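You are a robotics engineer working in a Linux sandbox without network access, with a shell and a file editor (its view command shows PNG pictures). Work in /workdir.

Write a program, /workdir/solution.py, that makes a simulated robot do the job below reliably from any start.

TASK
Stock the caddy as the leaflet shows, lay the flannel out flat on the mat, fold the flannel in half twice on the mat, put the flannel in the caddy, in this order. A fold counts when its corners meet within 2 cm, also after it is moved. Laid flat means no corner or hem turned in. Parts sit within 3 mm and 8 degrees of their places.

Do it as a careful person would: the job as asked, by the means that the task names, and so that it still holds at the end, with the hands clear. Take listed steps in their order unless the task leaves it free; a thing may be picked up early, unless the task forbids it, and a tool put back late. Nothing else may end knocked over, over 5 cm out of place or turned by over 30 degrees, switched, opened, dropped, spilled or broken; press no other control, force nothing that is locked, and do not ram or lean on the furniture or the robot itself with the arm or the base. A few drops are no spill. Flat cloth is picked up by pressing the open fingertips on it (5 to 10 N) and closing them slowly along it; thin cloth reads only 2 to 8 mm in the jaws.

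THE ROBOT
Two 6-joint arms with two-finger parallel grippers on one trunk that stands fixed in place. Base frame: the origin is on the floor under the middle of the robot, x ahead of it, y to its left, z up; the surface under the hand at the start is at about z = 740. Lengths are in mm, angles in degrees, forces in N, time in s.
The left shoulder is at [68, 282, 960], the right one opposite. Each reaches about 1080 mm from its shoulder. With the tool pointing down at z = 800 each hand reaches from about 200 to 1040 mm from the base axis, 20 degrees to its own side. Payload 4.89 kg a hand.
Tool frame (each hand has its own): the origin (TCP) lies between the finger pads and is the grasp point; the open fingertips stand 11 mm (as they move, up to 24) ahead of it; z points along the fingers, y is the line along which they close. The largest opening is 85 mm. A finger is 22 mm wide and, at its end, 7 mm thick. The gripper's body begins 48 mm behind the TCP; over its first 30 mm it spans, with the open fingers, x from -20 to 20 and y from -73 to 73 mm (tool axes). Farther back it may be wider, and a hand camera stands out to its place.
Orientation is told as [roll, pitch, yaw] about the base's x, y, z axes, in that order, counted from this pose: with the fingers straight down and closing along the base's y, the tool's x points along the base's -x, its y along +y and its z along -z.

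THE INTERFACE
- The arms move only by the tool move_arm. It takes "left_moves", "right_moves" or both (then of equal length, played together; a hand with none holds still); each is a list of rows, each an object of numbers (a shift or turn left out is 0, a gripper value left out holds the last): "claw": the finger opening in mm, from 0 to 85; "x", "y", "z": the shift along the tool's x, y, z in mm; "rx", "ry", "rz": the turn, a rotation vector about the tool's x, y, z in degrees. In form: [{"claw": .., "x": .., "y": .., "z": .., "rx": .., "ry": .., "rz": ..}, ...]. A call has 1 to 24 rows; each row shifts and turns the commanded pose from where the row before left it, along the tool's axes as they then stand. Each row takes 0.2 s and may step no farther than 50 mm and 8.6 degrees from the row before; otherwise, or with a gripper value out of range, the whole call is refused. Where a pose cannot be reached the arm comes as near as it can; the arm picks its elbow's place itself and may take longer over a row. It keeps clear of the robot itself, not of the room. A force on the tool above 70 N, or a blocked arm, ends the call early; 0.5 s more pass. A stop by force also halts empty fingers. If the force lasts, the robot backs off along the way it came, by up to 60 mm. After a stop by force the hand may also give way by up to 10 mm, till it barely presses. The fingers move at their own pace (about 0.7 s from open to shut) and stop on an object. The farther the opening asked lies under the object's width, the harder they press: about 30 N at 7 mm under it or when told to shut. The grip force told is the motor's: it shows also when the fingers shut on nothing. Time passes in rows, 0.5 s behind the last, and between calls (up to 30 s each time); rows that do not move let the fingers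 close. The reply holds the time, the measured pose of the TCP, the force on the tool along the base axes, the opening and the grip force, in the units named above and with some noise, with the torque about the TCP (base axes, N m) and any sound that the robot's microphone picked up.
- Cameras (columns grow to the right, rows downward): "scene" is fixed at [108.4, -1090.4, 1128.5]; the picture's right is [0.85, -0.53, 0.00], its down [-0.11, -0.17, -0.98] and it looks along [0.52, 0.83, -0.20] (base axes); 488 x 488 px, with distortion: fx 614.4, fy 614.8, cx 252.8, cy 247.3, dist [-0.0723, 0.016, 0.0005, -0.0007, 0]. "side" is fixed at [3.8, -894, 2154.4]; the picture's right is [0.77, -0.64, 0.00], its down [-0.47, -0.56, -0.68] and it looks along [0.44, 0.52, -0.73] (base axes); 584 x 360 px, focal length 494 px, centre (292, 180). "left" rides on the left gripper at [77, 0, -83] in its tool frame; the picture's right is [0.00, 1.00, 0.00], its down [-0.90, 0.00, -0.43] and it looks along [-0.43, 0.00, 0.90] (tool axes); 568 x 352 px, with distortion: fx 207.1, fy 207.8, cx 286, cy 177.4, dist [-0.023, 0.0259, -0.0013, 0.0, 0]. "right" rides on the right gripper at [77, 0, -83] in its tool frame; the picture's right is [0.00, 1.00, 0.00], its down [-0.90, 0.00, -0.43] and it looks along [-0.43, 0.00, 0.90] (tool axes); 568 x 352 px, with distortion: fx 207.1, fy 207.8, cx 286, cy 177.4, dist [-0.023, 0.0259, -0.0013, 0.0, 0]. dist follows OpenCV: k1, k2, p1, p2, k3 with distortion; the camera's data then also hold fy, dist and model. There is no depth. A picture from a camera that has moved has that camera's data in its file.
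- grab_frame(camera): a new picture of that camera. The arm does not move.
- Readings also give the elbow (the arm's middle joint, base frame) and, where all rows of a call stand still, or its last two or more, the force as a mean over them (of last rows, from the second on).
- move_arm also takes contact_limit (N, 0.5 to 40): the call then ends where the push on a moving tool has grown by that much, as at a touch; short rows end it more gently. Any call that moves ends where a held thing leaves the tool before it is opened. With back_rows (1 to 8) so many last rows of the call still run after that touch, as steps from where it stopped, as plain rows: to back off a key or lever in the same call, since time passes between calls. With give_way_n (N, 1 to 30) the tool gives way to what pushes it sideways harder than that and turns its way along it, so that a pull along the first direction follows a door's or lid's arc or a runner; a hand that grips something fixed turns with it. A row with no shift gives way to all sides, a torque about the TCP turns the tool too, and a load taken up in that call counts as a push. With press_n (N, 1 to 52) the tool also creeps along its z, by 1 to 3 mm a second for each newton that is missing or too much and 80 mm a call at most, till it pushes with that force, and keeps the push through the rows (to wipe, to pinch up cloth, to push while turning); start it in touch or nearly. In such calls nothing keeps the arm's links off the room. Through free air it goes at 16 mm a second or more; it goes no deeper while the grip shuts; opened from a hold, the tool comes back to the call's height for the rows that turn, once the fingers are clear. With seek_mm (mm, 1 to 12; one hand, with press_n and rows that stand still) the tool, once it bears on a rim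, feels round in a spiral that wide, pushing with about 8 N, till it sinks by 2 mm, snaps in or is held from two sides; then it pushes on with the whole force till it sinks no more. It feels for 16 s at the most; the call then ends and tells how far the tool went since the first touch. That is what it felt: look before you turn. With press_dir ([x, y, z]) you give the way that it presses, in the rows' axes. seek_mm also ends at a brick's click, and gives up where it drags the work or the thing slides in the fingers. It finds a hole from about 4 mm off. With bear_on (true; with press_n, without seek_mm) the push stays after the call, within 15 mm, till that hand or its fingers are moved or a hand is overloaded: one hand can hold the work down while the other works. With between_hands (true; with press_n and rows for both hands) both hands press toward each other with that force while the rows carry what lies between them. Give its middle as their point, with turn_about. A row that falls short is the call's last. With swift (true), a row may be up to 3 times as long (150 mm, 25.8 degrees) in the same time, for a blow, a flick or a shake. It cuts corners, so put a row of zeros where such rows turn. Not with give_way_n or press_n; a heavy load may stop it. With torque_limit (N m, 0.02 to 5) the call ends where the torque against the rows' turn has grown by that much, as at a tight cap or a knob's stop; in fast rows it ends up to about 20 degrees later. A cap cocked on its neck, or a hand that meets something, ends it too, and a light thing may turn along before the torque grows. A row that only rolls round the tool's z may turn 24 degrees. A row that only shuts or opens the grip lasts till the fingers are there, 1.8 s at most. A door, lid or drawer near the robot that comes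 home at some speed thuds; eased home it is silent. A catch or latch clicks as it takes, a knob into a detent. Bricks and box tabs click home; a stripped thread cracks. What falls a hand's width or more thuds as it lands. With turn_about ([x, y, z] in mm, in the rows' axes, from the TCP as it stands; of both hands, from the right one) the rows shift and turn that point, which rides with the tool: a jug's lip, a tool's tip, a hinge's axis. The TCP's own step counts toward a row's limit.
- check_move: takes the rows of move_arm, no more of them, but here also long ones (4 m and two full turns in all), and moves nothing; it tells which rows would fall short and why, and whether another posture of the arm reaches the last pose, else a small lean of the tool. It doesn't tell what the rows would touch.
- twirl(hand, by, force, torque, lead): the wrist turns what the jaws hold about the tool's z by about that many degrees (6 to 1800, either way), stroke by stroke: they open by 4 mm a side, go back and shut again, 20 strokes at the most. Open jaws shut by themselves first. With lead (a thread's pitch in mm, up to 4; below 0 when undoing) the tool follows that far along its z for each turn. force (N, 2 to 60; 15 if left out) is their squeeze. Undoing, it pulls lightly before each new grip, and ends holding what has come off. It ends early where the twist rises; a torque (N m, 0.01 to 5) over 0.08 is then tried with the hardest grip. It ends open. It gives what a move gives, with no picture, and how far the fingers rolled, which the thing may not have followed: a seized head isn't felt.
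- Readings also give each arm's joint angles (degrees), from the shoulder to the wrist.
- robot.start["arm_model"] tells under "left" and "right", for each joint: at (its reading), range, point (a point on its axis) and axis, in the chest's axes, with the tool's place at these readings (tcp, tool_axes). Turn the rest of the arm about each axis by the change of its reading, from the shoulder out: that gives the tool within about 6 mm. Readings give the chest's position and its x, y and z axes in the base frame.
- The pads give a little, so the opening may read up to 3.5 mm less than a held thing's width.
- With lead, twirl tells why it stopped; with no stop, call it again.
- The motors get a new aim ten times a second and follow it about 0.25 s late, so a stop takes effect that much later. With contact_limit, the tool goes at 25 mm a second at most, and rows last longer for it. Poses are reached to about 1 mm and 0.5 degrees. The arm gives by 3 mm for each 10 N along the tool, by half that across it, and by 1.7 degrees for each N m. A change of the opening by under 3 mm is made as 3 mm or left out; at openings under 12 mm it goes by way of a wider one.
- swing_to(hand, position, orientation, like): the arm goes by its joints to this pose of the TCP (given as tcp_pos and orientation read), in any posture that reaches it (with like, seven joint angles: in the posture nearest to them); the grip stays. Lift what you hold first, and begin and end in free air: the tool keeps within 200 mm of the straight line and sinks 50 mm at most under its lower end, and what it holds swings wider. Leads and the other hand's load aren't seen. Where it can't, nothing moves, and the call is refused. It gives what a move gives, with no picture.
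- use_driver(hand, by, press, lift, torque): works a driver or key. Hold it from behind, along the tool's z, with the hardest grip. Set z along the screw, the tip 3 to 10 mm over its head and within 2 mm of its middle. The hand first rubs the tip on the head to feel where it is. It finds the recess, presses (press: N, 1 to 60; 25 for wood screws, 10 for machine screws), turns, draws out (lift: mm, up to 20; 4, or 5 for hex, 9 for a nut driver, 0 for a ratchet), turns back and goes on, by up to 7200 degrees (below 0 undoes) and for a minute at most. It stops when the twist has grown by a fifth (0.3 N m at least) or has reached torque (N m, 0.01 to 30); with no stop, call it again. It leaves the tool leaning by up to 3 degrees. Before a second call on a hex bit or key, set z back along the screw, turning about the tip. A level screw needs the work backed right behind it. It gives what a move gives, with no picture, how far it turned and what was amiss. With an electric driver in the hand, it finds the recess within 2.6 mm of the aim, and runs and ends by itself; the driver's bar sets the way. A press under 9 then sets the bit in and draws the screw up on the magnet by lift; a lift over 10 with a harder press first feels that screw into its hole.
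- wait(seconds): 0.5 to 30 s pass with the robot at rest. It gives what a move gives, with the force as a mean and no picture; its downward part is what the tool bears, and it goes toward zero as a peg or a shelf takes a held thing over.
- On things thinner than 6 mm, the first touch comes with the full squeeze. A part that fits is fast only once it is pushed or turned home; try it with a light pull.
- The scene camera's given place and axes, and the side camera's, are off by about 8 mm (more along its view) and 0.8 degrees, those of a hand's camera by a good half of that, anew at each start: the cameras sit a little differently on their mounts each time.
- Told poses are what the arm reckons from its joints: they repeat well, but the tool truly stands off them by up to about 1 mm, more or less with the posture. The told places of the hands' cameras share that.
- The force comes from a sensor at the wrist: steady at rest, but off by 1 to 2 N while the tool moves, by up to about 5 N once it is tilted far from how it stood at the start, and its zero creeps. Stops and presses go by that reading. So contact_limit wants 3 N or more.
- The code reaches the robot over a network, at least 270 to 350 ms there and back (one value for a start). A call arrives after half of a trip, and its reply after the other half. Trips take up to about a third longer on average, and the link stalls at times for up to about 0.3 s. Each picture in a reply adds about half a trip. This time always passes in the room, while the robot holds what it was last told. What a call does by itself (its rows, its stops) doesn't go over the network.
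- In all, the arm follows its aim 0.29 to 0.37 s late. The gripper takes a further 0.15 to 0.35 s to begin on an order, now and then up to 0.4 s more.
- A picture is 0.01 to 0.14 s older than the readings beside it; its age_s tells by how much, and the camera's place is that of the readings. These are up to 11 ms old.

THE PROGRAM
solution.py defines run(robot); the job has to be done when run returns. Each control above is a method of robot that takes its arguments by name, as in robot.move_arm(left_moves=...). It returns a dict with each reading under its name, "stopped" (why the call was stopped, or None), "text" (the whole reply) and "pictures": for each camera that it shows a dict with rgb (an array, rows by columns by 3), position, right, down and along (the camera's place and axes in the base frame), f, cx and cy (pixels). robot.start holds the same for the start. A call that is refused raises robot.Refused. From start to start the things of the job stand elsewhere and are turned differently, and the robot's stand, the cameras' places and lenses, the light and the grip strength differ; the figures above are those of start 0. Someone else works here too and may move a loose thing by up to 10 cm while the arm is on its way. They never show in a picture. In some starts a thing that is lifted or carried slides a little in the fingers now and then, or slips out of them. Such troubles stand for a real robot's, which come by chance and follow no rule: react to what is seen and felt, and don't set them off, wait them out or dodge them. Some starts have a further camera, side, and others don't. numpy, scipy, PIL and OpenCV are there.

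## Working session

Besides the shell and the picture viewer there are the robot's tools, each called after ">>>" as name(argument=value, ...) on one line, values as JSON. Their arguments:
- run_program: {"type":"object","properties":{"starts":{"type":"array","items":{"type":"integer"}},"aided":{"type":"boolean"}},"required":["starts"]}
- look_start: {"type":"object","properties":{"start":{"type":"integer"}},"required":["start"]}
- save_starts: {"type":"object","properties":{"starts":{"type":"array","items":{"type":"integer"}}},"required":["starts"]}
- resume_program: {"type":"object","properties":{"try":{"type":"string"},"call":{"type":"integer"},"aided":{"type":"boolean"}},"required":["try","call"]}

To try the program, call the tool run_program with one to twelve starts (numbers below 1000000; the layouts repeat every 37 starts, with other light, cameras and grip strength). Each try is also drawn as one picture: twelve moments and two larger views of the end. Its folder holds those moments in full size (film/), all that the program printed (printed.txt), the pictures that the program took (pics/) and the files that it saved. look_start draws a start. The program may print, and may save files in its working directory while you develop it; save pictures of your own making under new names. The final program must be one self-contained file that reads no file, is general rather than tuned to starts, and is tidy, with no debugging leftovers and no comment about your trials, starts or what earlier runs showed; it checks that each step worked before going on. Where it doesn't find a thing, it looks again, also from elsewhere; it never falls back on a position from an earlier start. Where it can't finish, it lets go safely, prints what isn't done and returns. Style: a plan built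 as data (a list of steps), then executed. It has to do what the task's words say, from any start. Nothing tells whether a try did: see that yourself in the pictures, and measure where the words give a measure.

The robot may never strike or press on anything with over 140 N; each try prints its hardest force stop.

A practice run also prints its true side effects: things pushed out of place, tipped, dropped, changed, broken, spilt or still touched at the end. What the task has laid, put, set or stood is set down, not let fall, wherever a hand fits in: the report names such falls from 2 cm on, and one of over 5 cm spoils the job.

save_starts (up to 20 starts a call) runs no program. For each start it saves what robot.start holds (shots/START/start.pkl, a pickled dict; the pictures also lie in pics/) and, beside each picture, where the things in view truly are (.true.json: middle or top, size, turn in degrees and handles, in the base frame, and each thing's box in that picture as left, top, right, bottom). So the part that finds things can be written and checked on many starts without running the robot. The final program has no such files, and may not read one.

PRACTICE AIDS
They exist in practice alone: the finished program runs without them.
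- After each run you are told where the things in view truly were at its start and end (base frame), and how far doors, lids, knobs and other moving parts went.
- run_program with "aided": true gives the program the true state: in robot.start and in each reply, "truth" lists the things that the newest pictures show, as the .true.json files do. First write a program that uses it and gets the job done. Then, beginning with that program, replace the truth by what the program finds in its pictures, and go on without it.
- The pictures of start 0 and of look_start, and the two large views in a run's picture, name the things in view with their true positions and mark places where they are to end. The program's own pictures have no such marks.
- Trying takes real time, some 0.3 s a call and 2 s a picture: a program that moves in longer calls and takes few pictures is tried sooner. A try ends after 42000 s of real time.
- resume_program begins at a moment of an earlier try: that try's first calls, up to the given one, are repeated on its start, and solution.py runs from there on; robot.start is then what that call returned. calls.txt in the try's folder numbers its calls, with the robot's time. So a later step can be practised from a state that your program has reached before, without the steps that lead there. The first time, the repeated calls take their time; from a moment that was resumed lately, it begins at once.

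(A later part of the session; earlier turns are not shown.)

```bash
cd /workdir; ls; wc -l src/*.py; cat src/f_fold.py
```

```text
__pycache__
dev
pics
runs
shots
solution.py
src
start0
v
  343 src/a_core.py
  151 src/b_fit.py
  120 src/c_see.py
  304 src/d_bench.py
  370 src/e_stock.py
  591 src/f_fold.py
   61 src/g_plan.py
 1940 total


# ---------------------------------------------------------------- handling the flannel

FINGERTIPS = tip_ahead(0.0)
PINCH_FORCE, WIPE_FORCE, IRON_FORCE, WIPE_OPENING, STIFFNESS = 5.0, 5.5, 8.0, 14.0, 0.75
SHUTTING = np.array([1, 1, 1, 0.6, 0.3, 0, 0])
UPRIGHT = np.zeros((2, 2))
CLEAR = pose((600, -120, 950), 20)
MIDDLE = np.array(MAT_SIZE) / 2
BRINK, OVERHANG, MARGIN = -25.5, 22.0, 36.0
APPROACH = ((50, 130, 25), (12, 75, 44), (0, 45, 50), (0, 0, 50))
SCOOP = ((15, -13, 85), (15, -13, 52), (11.5, -9.5, 40), (7.5, -6.5, 28), (4, -3, 16), (0, 0, 0))


class Pinch(NamedTuple):
    """A way to take the flannel: how far from its edge, with which opening, and how far the fingers lean toward the cloth."""
    bite: float
    opening: float
    lean: float = 0.0

    def deeper(self, by):
        return Pinch(self.bite + by, self.opening + by, self.lean)


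CORNER_PINCH, STACK_PINCH = Pinch(14.0, 40.0), Pinch(18.0, 70.0, -15.0)


class Hands:
    """What the hands do with cloth. Points are given in the mat's frame, which lies at its near right corner."""

    def __init__(self, rig, bench):
        self.rig, self.bench = rig, bench
        self.reversed = dict.fromkeys(HANDS, 0.0)
        self.grips = {}
        self.corners = None

    @property
    def mat(self):
        return level_frame(self.bench.mat, MAT_TOP) @ frame(at_height(-MIDDLE, 0))

    def reaching(self, hand, point, yaw, ahead=0.0, lean=(0.0, 0.0), toward=None):
        return leant_to_reach(hand, carried(self.mat, point), yaw + self.bench.mat[2], ahead, lean, toward)

    def fingertips(self, hand):
        q = self.rig.aim[hand]
        return carried(np.linalg.inv(self.mat), q[:3] + FINGERTIPS * tool_axes(q)[:, 2])

    def span(self):
        return norm(self.fingertips("left") - self.fingertips("right"))

    def along(self):
        return bearing(self.fingertips("left") - self.fingertips("right"))

    def holds(self, hand):
        return 0.45 < self.rig.opening(hand) < 20

    def go(self, paths, **options):
        """Move the hands, and make sure that they get there."""
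        stopped = self.rig.move(paths, **options)
        if stopped:
            log("SHORT", stopped)  #D
            raise Mishap

    def carry(self, paths, **options):
        """Move the hands, and make sure that they still hold the flannel."""
        self.go(paths, **options)
        if not all(map(self.holds, paths)):
            log("LOST")  #D
            raise Mishap

    def outline(self, hand, spot, half):
        return outline_in(self.rig.look(hand), self.mat, spot, half)

    def overview(self, hands=HANDS):
        """The flannel's outline, seen from high above the mat; of the hands only these move."""
        goals = {"left": self.reaching("left", (140, 180, 360), 0.0), "right": CLEAR}
        self.go({hand: [at_least(self.rig.aim[hand], 880), goals[hand]] for hand in hands}, claw={"left": 85})
        log("OVERVIEW")  #D
        return self.outline("left", MIDDLE, 460)

    def over(self, hand, tip, pinch, yaw, rise):
        """The pose in which the open fingertips stand so far above the cloth, in front of the tip."""
        point = at_height(tip.inside(pinch.bite), 4 + rise)
        toward = tip.inward + 180 * (heading(tip.inward) @ (carried(self.mat, point) - shoulder(hand))[:2] < 0)
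        return on_edge(self.reaching(hand, point, yaw + wrap(tip.inward - yaw, 180), tip_ahead(pinch.opening), pinch.lean * heading(tip.inward), toward))

    def has_room(self, hand, tip, yaw):
        """Whether the hand can pinch this tip without touching the caddy or what stands in it."""
        q = self.over(hand, tip, CORNER_PINCH, yaw, 0)
        points = carried(frame(q[:3], tool_axes(q)), hand_points(CORNER_PINCH.opening, 10))
        return all(np.maximum(block.gap(points), points[:, 2] - block.top).min() > 5 for block in self.bench.caddy_blocks() + self.bench.part_blocks(None))

    def take(self, holds):
        """Look closely at each hand's tip and pinch it up; a hold is a tip, a pinch and about the hand's yaw."""
        rig = self.rig

        def lookout(hand, tip, pinch, yaw, rise=75.0):
            return self.over(hand, tip, pinch._replace(lean=pinch.lean * (hand == "right")), yaw, rise)

        self.go({hand: [at_least(rig.aim[hand], 880), lookout(hand, *hold, 130), lookout(hand, *hold)] for hand, hold in holds.items()},
                claw={hand: pinch.opening for hand, (_, pinch, _) in holds.items()})
        tips = {hand: tip.refound(self.outline(hand, tip.point, 90)) for hand, (tip, _, _) in holds.items()}
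        for hand, (_, pinch, yaw) in holds.items():
            tip = tips[hand]
            while not self.pinch_up(hand, tip, pinch, yaw):
                pinch = pinch.deeper(4.0)
                if pinch.bite > CORNER_PINCH.bite + 8:
                    raise Mishap
                self.go({hand: [lookout(hand, tip, pinch, yaw)]}, claw={hand: pinch.opening})
                tip = tip.refound(self.outline(hand, tip.point, 90))

    def pinch_up(self, hand, tip, pinch, yaw):
        """Press the open fingertips on the cloth at this tip and close them slowly; tells whether they hold it."""
        rig = self.rig
        if not self.has_room(hand, tip, yaw):
            raise Mishap
        log("PINCH", hand, tip.point, tip.inward, norm(self.over(hand, tip, pinch, yaw, 0)[3:5]))  #D
        self.go({hand: [self.over(hand, tip, pinch, yaw, rise) for rise in (45, 15, 0)]})
        rig.grip({hand: pinch.opening * SHUTTING}, press_n=PINCH_FORCE, press_dir=downward(rig.aim[hand]))
        rig.move({hand: [shifted(rig.aim[hand], 4 * UP)]})
        log("HOLDS", hand, rig.opening(hand))  #D
        self.reversed[hand] = 180.0 * (abs(wrap(tip.inward - rig.aim[hand][5])) > 90)
        return self.holds(hand) and rig.opening(hand) > 1.35

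    def press_on(self, spots):
        """Press each hand's fingertips on the cloth at its spot [x, y, yaw]; they come in at a slant, which lays a raised corner down."""
        self.go({hand: [self.reaching(hand, at_height(spot[:2] + ahead * heading(spot[2]), rise), spot[2], FINGERTIPS)
                        for ahead, rise in ((16, 107), (16, 27), (5, 12), (0, 6))] for hand, spot in spots.items()}, claw=dict.fromkeys(spots, WIPE_OPENING))
        self.rig.grip(dict.fromkeys(spots, [WIPE_OPENING] * 4), press_n=WIPE_FORCE)

    def slide(self, ways):
        """Drag the cloth along under the pressing fingertips, and lift them off it."""
        self.go({hand: [shifted(self.rig.aim[hand], self.mat[:3, :2] @ way)] * 2 for hand, way in ways.items()}, step=8, press_n=WIPE_FORCE)
        self.go({hand: [shifted(self.rig.aim[hand], 18 * UP)] * 3 for hand in ways}, claw=dict.fromkeys(ways, 32))

    def stroke(self, hand, corners, k, stations, level=0.0):
        """Lead the shut fingertips outward over one of these corners; a station is a depth from the corner and a rise."""
        tip = inward_from(corners, k)
        path = [on_edge(self.reaching(hand, at_height(tip.inside(depth), level + rise), wrap(tip.inward, 180), FINGERTIPS))
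                for depth, rise in ((stations[0][0], 80), *stations)]
        self.go({hand: [at_least(self.rig.aim[hand], 850), *path[:2]]}, claw={hand: 0})
        self.go({hand: path[2:]}, step=10)

    def iron(self, hand, corners, k, level=0.0):
        """Press one of these corners down, which takes the curl out of it."""
        self.stroke(hand, corners, k, ((34, 24), (12, 6)), level)
        self.rig.grip({hand: [0] * 4}, press_n=IRON_FORCE, press_dir=downward(self.rig.aim[hand]))
        self.go({hand: [shifted(self.rig.aim[hand], 50 * UP)]}, step=25)

    def let_go(self, hands):
        """Press the pinched corners on the ground and open the fingers on them, which draws the pinch out again."""
        rig = self.rig
        rig.grip({hand: [0, 0, 0, 0, 18, 18, 32, 32, 42, 42, 50] for hand in hands}, press_n=4.0, press_dir=downward(rig.aim[hands[0]]))
        rig.move({hand: [shifted(rig.aim[hand], 70 * UP)] for hand in hands}, step=35)

    def park(self, hand):
        """Open the hand and take it aside; the left arm gives way where the arms would meet."""
        rig = self.rig
        rig.grip({hand: [50]})
        for _ in range(3):
            if not rig.move({hand: [at_least(rig.aim[hand], 900), PARKED[hand]]}):
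                return
            rig.move({"left": [shifted(rig.aim["left"], (0, 60, 30))]})

    def put_down(self):
        """Bring the flannel down on the mat, if a hand still holds it, and open the hands."""
        rig = self.rig
        hand = next(filter(self.holds, HANDS), None)
        for other in HANDS[::-1]:
            if other != hand:
                self.park(other)
        if hand:
            rig.move({hand: [at_least(rig.aim[hand], 950)] + [self.held(hand, station, 45) for station in ((190, 190, 420), (90, 90, 25))]})
            rig.grip({hand: [50]})

    def fetch(self, outline):
        """Bring the flannel back to the middle of the mat, from the caddy or from the table's edge."""
        tips = [Tip(point, 90.0) for point in (outline[::15] + outline.mean(axis=0)) / 2 if point[0] > 10]
        tip = next((tip for tip in sorted(tips, key=lambda tip: norm(tip.point - MIDDLE)) if self.has_room("left", tip, 0.0)), None)
        if tip is None:
            raise Failed("the flannel lies where no hand can pinch it")
        log("FETCH", tip)  #D
        self.park("right")
        self.go({"left": [self.over("left", tip, CORNER_PINCH, 0.0, 150)]}, claw={"left": CORNER_PINCH.opening})
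        self.pinch_up("left", tip, CORNER_PINCH, 0.0)
        self.put_down()

    def held(self, hand, point, inward, lean=(0.0, 0.0)):
        """The pose in which the hand holds its tip at this point, with the cloth toward inward."""
        return self.reaching(hand, point, wrap(inward - self.reversed[hand]), FINGERTIPS, lean)

    def holding(self, point, along, span, leans=UPRIGHT):
        """The poses in which the hands hold a line that runs from this point."""
        end = point + at_height(span * heading(along), 0)
        return {"left": self.held("left", end, along + 180, leans[0]), "right": self.held("right", point, along, leans[1])}

    def follow(self, stations, **options):
        self.carry(paths_of(stations), **options)

    def stretch(self, poses, span, most, pull=3.0):
        """Widen the span until the cloth between the hands is taut; poses(span) tells where the hands are."""
        rig, pulls = self.rig, []
        for span in np.arange(span, max(span + 1, most), 7.0):
            self.follow([poses(span)] * 3)
            pulls.append((rig.force("right") - rig.force("left"))[:2] @ heading(self.along()) / 2)
            if pulls[-1] - min(pulls) > 0.7 * pull:
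                break
        log("STRETCH", span, np.round(np.array(pulls) - min(pulls), 1).tolist())  #D
        return span - max(pulls[-1] - min(pulls) - pull, 0) / STIFFNESS

    def hem_at(self, place, ahead, rise, pitch, wider=0.0):
        """The poses in which the fingertips hold a hem, with its middle so far ahead of this place [x, y, yaw].

        At a pitch of 0 the fingers point down, at 90 ahead; they are pitched otherwise where an arm needs that to reach."""
        for extra in sorted(range(-36, 37, 2), key=abs) + [0]:
            hem = self.mat @ level_frame(place) @ frame((ahead, 0, rise), turn_matrix("y", -pitch - extra))
            poses = {hand: pose_of(hem @ frame((0, SIDE[hand] * wider / 2, 0)) @ grip) for hand, grip in self.grips.items()}
            if all(Posture(hand, q).spare > 4 for hand, q in poses.items()):
                break
        return poses

    def hem_path(self, place, stations):
        return paths_of([self.hem_at(place, *station) for station in stations])

    def near_ends(self, ends):
        """Where the near hem, which lies about between this right and left end, truly has its ends.

        It is seen at a slant, so that what droops over the table's edge counts with its length."""
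        x, y = ends.mean(axis=0)
        goals = {"left": self.reaching("left", (max(x, BRINK - OVERHANG) - 57, y, 127), 0.0, lean=(12.0, 0.0)), "right": CLEAR}
        self.go({hand: [at_least(self.rig.aim[hand], 850), goals[hand]] for hand in HANDS}, claw={"left": 85})
        ends = ends_of(self.outline("left", (x, y), 230)) + (2, 0)
        log("ENDS", *ends)  #D
        return ends

    def draw_near(self, ends):
        """Drag the near hem by its ends to the table's edge, so that they do not turn under; returns where they are."""
        hands, slack = HANDS[::-1], np.clip(CLOTH - (ends[1, 1] - ends[0, 1]), 0, 16)
        if ends[:, 0].max() < BRINK + 12:
            return ends
        self.press_on({hand: (max(x + 16, 4), y - SIDE[hand] * 16, -45 * SIDE[hand]) for hand, (x, y) in zip(hands, ends)})
        self.slide({hand: (min(BRINK - x, 0), SIDE[hand] * (1 + slack / 2)) for hand, x in zip(hands, ends[:, 0])})
        return np.minimum(ends, (BRINK, np.inf))

    def overhang(self, ends):
        """Push the near hem on until it stands out over the table's edge; returns its right and left end."""
        hands = HANDS[::-1]
        for behind, inset, share in ((52, 32, 1.0), (56, 32, 0.7), (64, 45, 0.7)):
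            misses, slack = BRINK - OVERHANG - ends[:, 0], np.clip(CLOTH - norm(ends[1] - ends[0]), 0, 16)
            if misses.min() > -7.5 and misses.max() < 7:
                break
            ways = np.where(misses > 4, misses + 4, share * misses)
            spots = {hand: (max(x + behind, 40 if way > 0 else 12), y - SIDE[hand] * inset, -45 * SIDE[hand]) for hand, (x, y), way in zip(hands, ends, ways)}
            self.press_on(spots)
            self.slide({hand: (max(way, -8 - spots[hand][0]), SIDE[hand] * slack / 2) for hand, way in zip(hands, ways)})
            ends = self.near_ends(ends + np.outer(misses, (1, 0)))
        return ends

    def choose_grips(self, span, ways):
        """Settle how the hands are to hold a hem, so far apart: how far each one's fingers point to the left, and its yaw."""
        self.grips = {}
        for hand, (toe, yaw) in zip(HANDS, ways):
            slant = PAD_WIDTH / 2 * np.sin(np.radians(toe))
            tips = (0, SIDE[hand] * span / 2 + slant, abs(slant))
            self.grips[hand] = frame(tips, turn_matrix("x", toe) @ turn_matrix("z", yaw) @ TOOL_DOWN) @ frame(-FINGERTIPS * UP)
            self.reversed[hand] = -yaw

    def take_by_faces(self, ends, ways, layers=1):
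        """Take the near hem by its faces, close to its right and left end, where it stands out over the table's edge.

        Returns the place of the grip, the hem's length, and how far the right and the left hand bite."""
        for inset in (20, 32, 24):
            ends = self.near_ends(ends)
< truncated lines 293-347 >
....flings = [], 0

    def draw_out(self, tip):
        """Lift the flannel by this tip and draw it across the mat; returns the tip that trails behind."""
        def on_diagonal(ahead, rise):
            return self.held("left", (ahead, ahead + 12, rise), 225)

        self.take({"left": (tip, CORNER_PINCH, 0.0)})
        path = [shifted(self.rig.aim["left"], 150 * UP), on_diagonal(80, 435)] + [on_diagonal(30, 435)] * 4
        self.carry({"left": path + [on_diagonal(65, 385), on_diagonal(232, 170), on_diagonal(327, 25)]}, step=38)
        self.go({"right": [self.reaching("right", (40, 60, 200), 45.0)]}, claw={"right": 50})
        log("TAILPIC")  #D
        outline = self.outline("right", (100, 120), 190)
        return tip_at(outline, extreme(outline, 225))

    def take_diagonal(self, tip):
        """Get the flannel by two opposite corners."""
        for least in (390, 385, 375, 365, 340):
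            tip = self.draw_out(tip)
            length = norm(tip.point - self.fingertips("left")[:2])
            log("TAIL", tip.point, tip.inward, length)  #D
            if length > least and tip.point[0] > max(-35, tip.point[1] - 135) and self.has_room("right", tip, 45.0):
                return self.take({"right": (tip, CORNER_PINCH, 45.0)})
            self.rig.grip({"left": [50]})
            self.go({"left": [shifted(self.rig.aim["left"], 80 * UP)], "right": [CLEAR]})
        raise Mishap

    def open_up(self, outline):
        """Get the heaped flannel by two neighbouring corners and smooth it: lay it as a triangle, and take the left hand to the apex."""
        tips = [tip_at(outline, extreme(outline, angle)) for angle in (233, 180, 135, 45)]
        tips = [tip for tip in tips if tip.point.min() > -20 and self.has_room("left", tip, 0.0)]
        if not tips:
            return self.fetch(outline)
        self.take_diagonal(tips[(self.tried.count(self.open_up) - 1) % len(tips)])
        span = self.span() - 10
        leans = leans_of(self.holding((260, 30, 290), 90, span + 20))

        def poses(span, ahead=260.0, rise=290.0):
            return self.holding((ahead, 30, rise), 90, span, min(1.0, rise / 250) * leans)

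        self.follow([poses(span, 90, 150), poses(span)], step=35)
        span = self.stretch(poses, span, min(span + 70, 430), 1.5)
        log("LAY triangle", span)  #D
        self.follow([poses(span, 260, 255), poses(span, 150, 130), poses(span, 50, 40), poses(span, 15, 12)], step=35)
        self.let_go(["left"])
        outline = self.overview(["left"])
        apex = tip_at(outline, extreme(outline, 0))
        way = 70 * heading(bearing(apex.point - self.fingertips("right")[:2]) - 96)
        self.press_on({"left": at_height(apex.inside(34), 0.0)})
        self.slide({"left": way})
        outline = self.overview(["left"])
        self.take({"left": (tip_at(outline, extreme(outline, -15)), CORNER_PINCH, 0.0)})
        log("SPAN", self.span())  #D
        if not 170 < self.span() < 320:
            raise Mishap
        self.draw_over_edge()

    def smooth(self, outline):
        """Take the open flannel by its near corners and smooth it."""
        right, _, _, left = corners_of(outline)
        along = bearing(left - right)
        self.take({"right": (Tip(right, along - 45), CORNER_PINCH, 45.0), "left": (Tip(left, along - 135), CORNER_PINCH, -45.0)})
        self.draw_over_edge()

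    def draw_over_edge(self):
        """Hang the held hem before the table and draw the flannel up over the edge, which smooths out its other end."""
        span, turn = self.span() - 10, 90 - self.along()

        def poses(span, ahead=-50.0, rise=335.0, share=0.0):
            lean = np.array([[8.0, 0.0], [30.0, 22.0]]) * min(1.0, rise / 150)
            return self.holding((ahead, MARGIN + 12, rise), 90 - share * turn, span, lean)

        self.follow([poses(span, 35, 150, 1.0), poses(span, 35, 300, 0.7), poses(span, 10, 335, 0.35), poses(span)], step=35)
        span = self.stretch(poses, span, 310)
        log("LAY edge", span)  #D
        self.follow([poses(span, *station) for station in ((-80, 335), (-80, 170), (200, 200), (235, 150), (235, 20))], step=30)
        self.rig.grip(dict.fromkeys(HANDS, [30]))
        self.go({hand: [shifted(self.rig.aim[hand], (-10, -10, 70))] for hand in HANDS})
        self.tried.clear()

    def fling(self, outline):
        """Lift the near hem, pull it taut, fling the flannel out over the mat and draw it back."""
        self.take_by_faces(self.draw_near(ends_of(outline)), ((15.0, -90.0), (40.0, -90.0)))
        place = np.array([0.0, MARGIN + CLOTH / 2, 0.0])

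        def poses(wider, ahead=136.0, rise=317.0):
            return self.hem_at(place, ahead, rise, 40.0, wider)

        self.follow([poses(-3, 26, 147), poses(-3)], step=35)
        wider = self.stretch(poses, -3, 30, 1.5)
        log("LAY fling", wider)  #D
        self.follow([poses(wider, 186)] * 4)
        self.follow([poses(wider, *station) for station in FLING], step=149, turn=25, swift=True)
        self.release_hem(place, (*FLING[-1], 40.0), -28.0)
        self.flings += 1

    def brush_corners(self, outline):
        """Sweep outward over the corners that do not show whole; that turns back those that stand up or lie on top."""
        self.park("right")
        for k, gap in enumerate(misfit(outline, self.corners)[:, 0]):
            if gap > WHOLE:
                low = 11.0 if gap < 10.5 else 4.5
                log("BRUSH", k, gap)  #D
                self.stroke("left", self.corners, k, ((2 * gap + 20, 24), (2 * gap + 20, low), (2 * gap + 9, low), (2 * gap - 9, 12), (-6, low + 2), (-6, 30)))

    def iron_corners(self, outline):
        """Press down the corners that show whole; one that curls under would only be creased."""
        self.park("right")
        for k in np.flatnonzero(misfit(outline, self.corners)[:, 0] < WHOLE + 1):
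            log("IRON", k)  #D
            self.iron("left", self.corners, k)

    def corner_gaps(self, outline):
        """How much each corner lacks, if the flannel lies square and with straight hems; else None."""
        if coverage(outline) < 0.9:
            return None
        self.corners = square_of(outline)
        sides, strays = sides_of(self.corners), misfit(outline, self.corners)
        log("FLAT?", coverage(outline), sides, strays[:, 5:-4].max(), strays[:, 0])  #D
        square = sides.min() > CLOTH - 7 and sides.max() < CLOTH + 16 and strays[:, 5:-4].max() < 9.7
        return strays[:, 0] if square else None

    def ways_for(self, outline):
        """The ways to go on with a flannel that has this outline, best first; none if it lies flat."""
        gaps, corners, ironed = self.corner_gaps(outline), corners_of(outline), self.iron_corners in self.tried
        whole = gaps is not None and gaps.max() < 9.7 + 1.5 * ironed + 2.5 * (self.flings > 5)
        if whole and ironed:
            return []
        hem, bow = sides_of(corners)[3], misfit(outline, corners)[3].max()
        log("HEM", hem, coverage(outline), bow)  #D
        opened = 265 < hem < 335 and coverage(outline) > 0.4
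        pinchable = corners[[0, 3], 0].min() > -15 and self.has_room("right", Tip(corners[0], 45.0), 45.0)
        suits = {self.brush_corners: gaps is not None and WHOLE < gaps.max() < 24,
                 self.iron_corners: whole,
                 self.fling: opened and hem > 285 and bow < 14 and corners[0, 1] > -12,
                 self.smooth: opened and pinchable}
        return [way for way in suits if suits[way] and way not in self.tried] + [self.open_up]

    def spread(self):
        """Open, smooth, fling, brush and iron the flannel, whichever its outline calls for and has not just been tried, until it lies flat."""
        self.tried, self.flings = [], 0
        self.put_down()
        for _ in range(40):
            try:
                outline = self.overview()
                ways = self.ways_for(outline)
                if not ways:
                    return
                if self.rig.reading["t"] > LIMIT and ways[0] not in (self.brush_corners, self.iron_corners): raise Failed("LIMIT")  #D
                self.tried.append(ways[0])
                ways[0](outline)
            except Mishap:
                where()  #D
                self.put_down()
        raise Failed("the flannel would not lie flat")


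# ---------------------------------------------------------------- folding the flannel

LAY_HALF = ((63, 318, 0),) * 4 + ((63, 297, 0), (42, 279, -3), (-33, 258, -10), (-141, 224, -22), (-191, 190, -30), (-198, 155, -30))
DRAW_HALF = ((-135, 130, 30), (-165, 180, 20), (-191, 190, 10), (-198, 155, 10))
LIFT_STACK = ((25, 50), (60, 140), (90, 230))
LAY_STACK = ((-135, 240), (-135, 215), (-120, 190), (-70, 160), (10, 92), (60, 44), (92, 12))


class Folder(Spreader):
    """Folds the flannel and puts it away."""

    def lower_hem(self, place, width):
        """Bring the held hem over the one that lies about at this place; returns that one's right and left end, and whether they lie out."""
        self.carry(self.hem_path(place, [(-61, 64, -20)]), step=25)
        tips = {hand: Tip(placed((0, SIDE[hand] * width / 2), place), place[2] - SIDE[hand] * 135) for hand in HANDS[::-1]}
        outlines = {hand: self.outline(hand, tip.point, 110) for hand, tip in tips.items()}
        ends = np.array([tip.squared(outlines[hand]) for hand, tip in tips.items()])
        log("LOWER", *ends, [norm(outlines[hand] - end).min().round(1) for hand, end in zip(tips, ends)])  #D
        return ends, all(norm(outlines[hand] - end).min() < 13 for hand, end in zip(tips, ends))

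    def lay_on(self, ends, bites, layers):
        """Lay the held hem on the one that has these ends."""
        goal = line_between(*ends - np.outer(bites, heading(line_between(*ends)[2]))) - (0, LAYER * (layers - 1), 0)
        stations = (-35, 36, -25), (0, 13 + 3 * layers, -27)
        self.carry(self.hem_path(goal, stations), step=15)
        self.release_hem(goal, stations[-1], 20, layers)

    def check_folds(self, outline, length, width):
        """Make sure that the flannel lies as a neat oblong of this size."""
        self.corners = square_of(outline)
        misses, strays = sides_of(self.corners) - (length, width, length, width), misfit(outline, self.corners)
        log("FOLDED", sides_of(self.corners), strays.max(axis=1), self.corners.round().tolist())  #D
        if misses.min() < -12 or misses.max() > 18 or strays.max() > 16:
            raise Mishap

    def fold_once(self):
        """Lift the flannel by its near hem, turn it a quarter, and lay it double, with one end over the table's edge."""
        start, width, bites = self.take_by_faces(self.draw_near(self.corners[[0, 3]]), ((26.0, 90.0), (35.0, 90.0)))
        top, place = np.array([70.0, start[1], 0.0]), np.array([BRINK - OVERHANG + 7 + width / 2, 55.0, -90.0])
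        self.follow([self.hem_at(start, 55, 157, 40), self.hem_at(top, 0, 318, 20)]
                    + [self.hem_at(top + share * (place - top), 60 * share, 318, 20 * (1 - share)) for share in (0.25, 0.5, 0.75, 1.0)], step=30)
        for play in (6, 6, 9, 12):
            self.carry(self.hem_path(place, LAY_HALF), step=25)
            ends, whole = self.lower_hem(place, width)
            miss = BRINK - OVERHANG - ends[0, 0]
            if whole and abs(miss) < play:
                self.lay_on(ends, bites, 1)
                return self.check_folds(self.overview(), CLOTH, CLOTH / 2)
            self.carry(self.hem_path(place, [(-28, 183, -10)]))
            place[0] += 0.85 * miss
        raise Mishap

    def fold_again(self):
        """Draw the doubled flannel back by its near end and lay that on the far end, as far in on the mat as the right arm reaches."""
        start, width, bites = self.take_by_faces(self.corners[[0, 3]], ((-22.0, 90.0), (34.0, 90.0)), 2)
        hem = np.array([CLOTH / 2 + 5, start[1], 0.0])
        hem[0] -= max(norm((carried(self.mat, hem) - shoulder("right"))[:2]) - 1040, 0)
        place = hem.copy()
        for _ in range(4):
            self.carry(self.hem_path(place, DRAW_HALF), step=25)
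            ends, _ = self.lower_hem(hem, width)
            miss = ends[:, 0].mean() - hem[0]
            if miss < 6:
                self.lay_on(ends, bites, 2)
                self.check_folds(self.overview(), CLOTH / 2, CLOTH / 2)
                return self.iron("left", self.corners, 1, 2 * LAYER)
            place[0] -= miss
        raise Mishap

    def take_stack(self, tip):
        """Take the corner in which all four layers end, by shutting the fingers on it from both sides."""
        rig = self.rig
        self.go({"left": [at_least(rig.aim["left"], 880)] + [self.over("left", tip, STACK_PINCH, 0.0, rise) for rise in (130, 75)]},
                claw={"left": STACK_PINCH.opening})
        tip = tip._replace(point=tip.squared(self.outline("left", tip.point, 90)))
        self.go({"left": [self.over("left", tip, STACK_PINCH, 0.0, rise) for rise in (45, 15, -2)]})
        rig.grip({"left": STACK_PINCH.opening * np.clip(np.arange(7, -3, -1) / 5, 0, 1)}, press_n=PINCH_FORCE, press_dir=downward(rig.aim["left"]))
        log("HOLDS stack", rig.opening("left"))  #D
        self.reversed["left"] = 180.0 * (abs(wrap(tip.inward - rig.aim["left"][5])) > 90)
        return tip

    def stow(self):
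        """Lift the folded flannel by its open corner and lay it along the diagonal of the caddy's tray."""
        rig, tray, outward = self.rig, self.bench.in_caddy(TRAY_MIDDLE), heading(-45)
        tray = at_height(carried(np.linalg.inv(self.mat), at_height(tray, MAT_TOP)), tray[2] - self.bench.mat[2])
        self.check_folds(self.overview(), CLOTH / 2, CLOTH / 2)
        self.park("right")
        tip = self.take_stack(inward_from(self.corners, 1))
        self.carry({"left": [self.held("left", at_height(tip.inside(depth), rise), 135, 25 * outward) for depth, rise in LIFT_STACK]}, step=25)
        rig.look("scene")  #D
        self.carry({"left": [self.held("left", at_height(tray[:2] + way * outward, rise), 135, 15 * outward) for way, rise in LAY_STACK]}, step=20)
        rig.grip({"left": [55]})
        self.go({"left": [shifted(rig.aim["left"], 80 * UP)]}, step=25)
        self.check_tray(tray)
        self.iron("right", np.array([placed(corner, tray) for corner in self.corners]), 1, TRAY_FLOOR - MAT_TOP + 2 * LAYER)
        self.check_tray(tray)

    def check_tray(self, tray):
        """Make sure that the flannel lies as a neat square within the walls of the tray."""
        goals = {"left": PARKED["left"], "right": self.reaching("right", at_height(tray[:2] + (40, 0), 200), 0.0)}
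        self.go({hand: [at_least(self.rig.aim[hand], 880), goals[hand]] for hand in HANDS}, claw={"right": 85})
        log("STOWED")  #D
        outline = outline_in(self.rig.look("right"), self.mat @ level_frame(tray, 10.0), (0, 0), 160, 1)
        self.check_folds(outline, CLOTH / 2, CLOTH / 2)
        if np.abs(outline).max() > 112:
            raise Mishap
```

```bash
cd /workdir; sed -n 290,350p src/f_fold.py; cat src/g_plan.py
```

```text
        raise Mishap

    def release_hem(self, place, station, way, layers=1):
        """Open the fingers at this station and take them that way off the hem."""
        ahead, rise, pitch = station
        for hand in self.grips: self.rig.look(hand)  #D
        self.rig.grip(dict.fromkeys(HANDS, [12 + 3 * layers]))
        self.go(self.hem_path(place, [(ahead + way, rise, pitch), (ahead + way, rise + 40, pitch), (ahead, 125, np.clip(pitch, -15, 25))]), step=20)


def on_edge(q):
    """The pose raised so that the lowest edge of the leaning fingertips stands where their middle stood."""
    return shifted(q, PAD_WIDTH / 2 * np.sin(np.radians(norm(q[3:5]))) * UP)


def paths_of(stations):
    return {hand: [poses[hand] for poses in stations] for hand in stations[0]}


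def leans_of(poses):
    return np.array([poses[hand][3:5] for hand in HANDS])


def line_between(right, left):
    """The place [x, y, yaw] midway between these points, facing so that they lie on its right and left."""
    return at_height((right + left) / 2, bearing(left - right) - 90)


# ---------------------------------------------------------------- spreading the flannel

WHOLE = 6.0
FLING = ((106, 317), (-19, 307), (86, 307), (206, 287), (236, 307), (216, 267), (216, 137), (161, 47), (76, 28), (34, 16))


class Spreader(Hands):
    """Lays the flannel out flat; it keeps count of its flings, and of what it has tried since it last smoothed the flannel."""

    def __init__(self, rig, bench):
        super().__init__(rig, bench)
        self.tried, self.flings = [], 0

    def draw_out(self, tip):
        """Lift the flannel by this tip and draw it across the mat; returns the tip that trails behind."""
        def on_diagonal(ahead, rise):
            return self.held("left", (ahead, ahead + 12, rise), 225)

        self.take({"left": (tip, CORNER_PINCH, 0.0)})
        path = [shifted(self.rig.aim["left"], 150 * UP), on_diagonal(80, 435)] + [on_diagonal(30, 435)] * 4
        self.carry({"left": path + [on_diagonal(65, 385), on_diagonal(232, 170), on_diagonal(327, 25)]}, step=38)
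        self.go({"right": [self.reaching("right", (40, 60, 200), 45.0)]}, claw={"right": 50})
        log("TAILPIC")  #D
        outline = self.outline("right", (100, 120), 190)
        return tip_at(outline, extreme(outline, 225))

    def take_diagonal(self, tip):
        """Get the flannel by two opposite corners."""
        for least in (390, 385, 375, 365, 340):
            tip = self.draw_out(tip)
            length = norm(tip.point - self.fingertips("left")[:2])
            log("TAIL", tip.point, tip.inward, length)  #D
            if length > least and tip.point[0] > max(-35, tip.point[1] - 135) and self.has_room("right", tip, 45.0):


# ---------------------------------------------------------------- the job

ROUNDS = 4


class Step(NamedTuple):
    """What a step is for, the action that does and checks it, and the step to go back to if it goes wrong."""
    text: str
    action: Callable
    back_to: str = ""


def plan_for(stocker, folder):
    spread = "lay the flannel out flat"
    return [Step("find the mat, the caddy and the parts", stocker.survey),
            *[Step(f"seat {name}", partial(stocker.try_to_stock, index)) for index, name in enumerate(SEAT_NAMES)],
            Step("seat the parts that had to wait", stocker.stock_the_rest),
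            Step(spread, folder.spread),
            Step("fold the flannel in half", folder.fold_once, spread),
            Step("fold the flannel in half again", folder.fold_again, spread),
            Step("see where the caddy stands", stocker.revisit),
            Step("put the flannel in the caddy", folder.stow, spread),
            Step("take the hands clear", partial(let_go_safely, stocker.rig))]


def let_go_safely(rig):
    """Set down whatever a hand still holds, open the hands and take them out of the way."""
    for hand in HANDS:
        if rig.reading[hand + "_grasp_force"] > 5 and rig.opening(hand) > 0.45:
            rig.move({hand: [shifted(rig.aim[hand], (TABLE + 20 - rig.aim[hand][2]) * UP)]}, contact_limit=5.0)
            rig.grip({hand: [min(rig.opening(hand) + 12, 85)]})
    rig.move({hand: [at_least(rig.aim[hand], 930), PARKED[hand]] for hand in HANDS})


def run(robot):
    rig, bench = Rig(robot), Bench()
    folder = Folder(rig, bench)
    plan = plan_for(Stocker(rig, bench), folder)
    texts, index, rounds = [step.text for step in plan], 0, 1
    try:
        while index < len(plan):
            try:
                log("STEP", texts[index], rig.reading["t"])  #D
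                plan[index].action()
                index += 1
            except Mishap:
                where()  #D
                rig.look("scene")  #D
                rounds += 1
                if rounds > ROUNDS or not plan[index].back_to:
                    folder.put_down()
                    raise Failed("it went wrong at every try") from None
                index = texts.index(plan[index].back_to)
    except (Failed, robot.Refused) as error:
        print(f"Stopped: {error}. Not done: {'; '.join(texts[index:-1])}.")
        log("FAILED", error)  #D
        let_go_safely(rig)
    finally:  #D
        pickle.dump(_PICS, open("pics.pkl", "wb"))  #D
```

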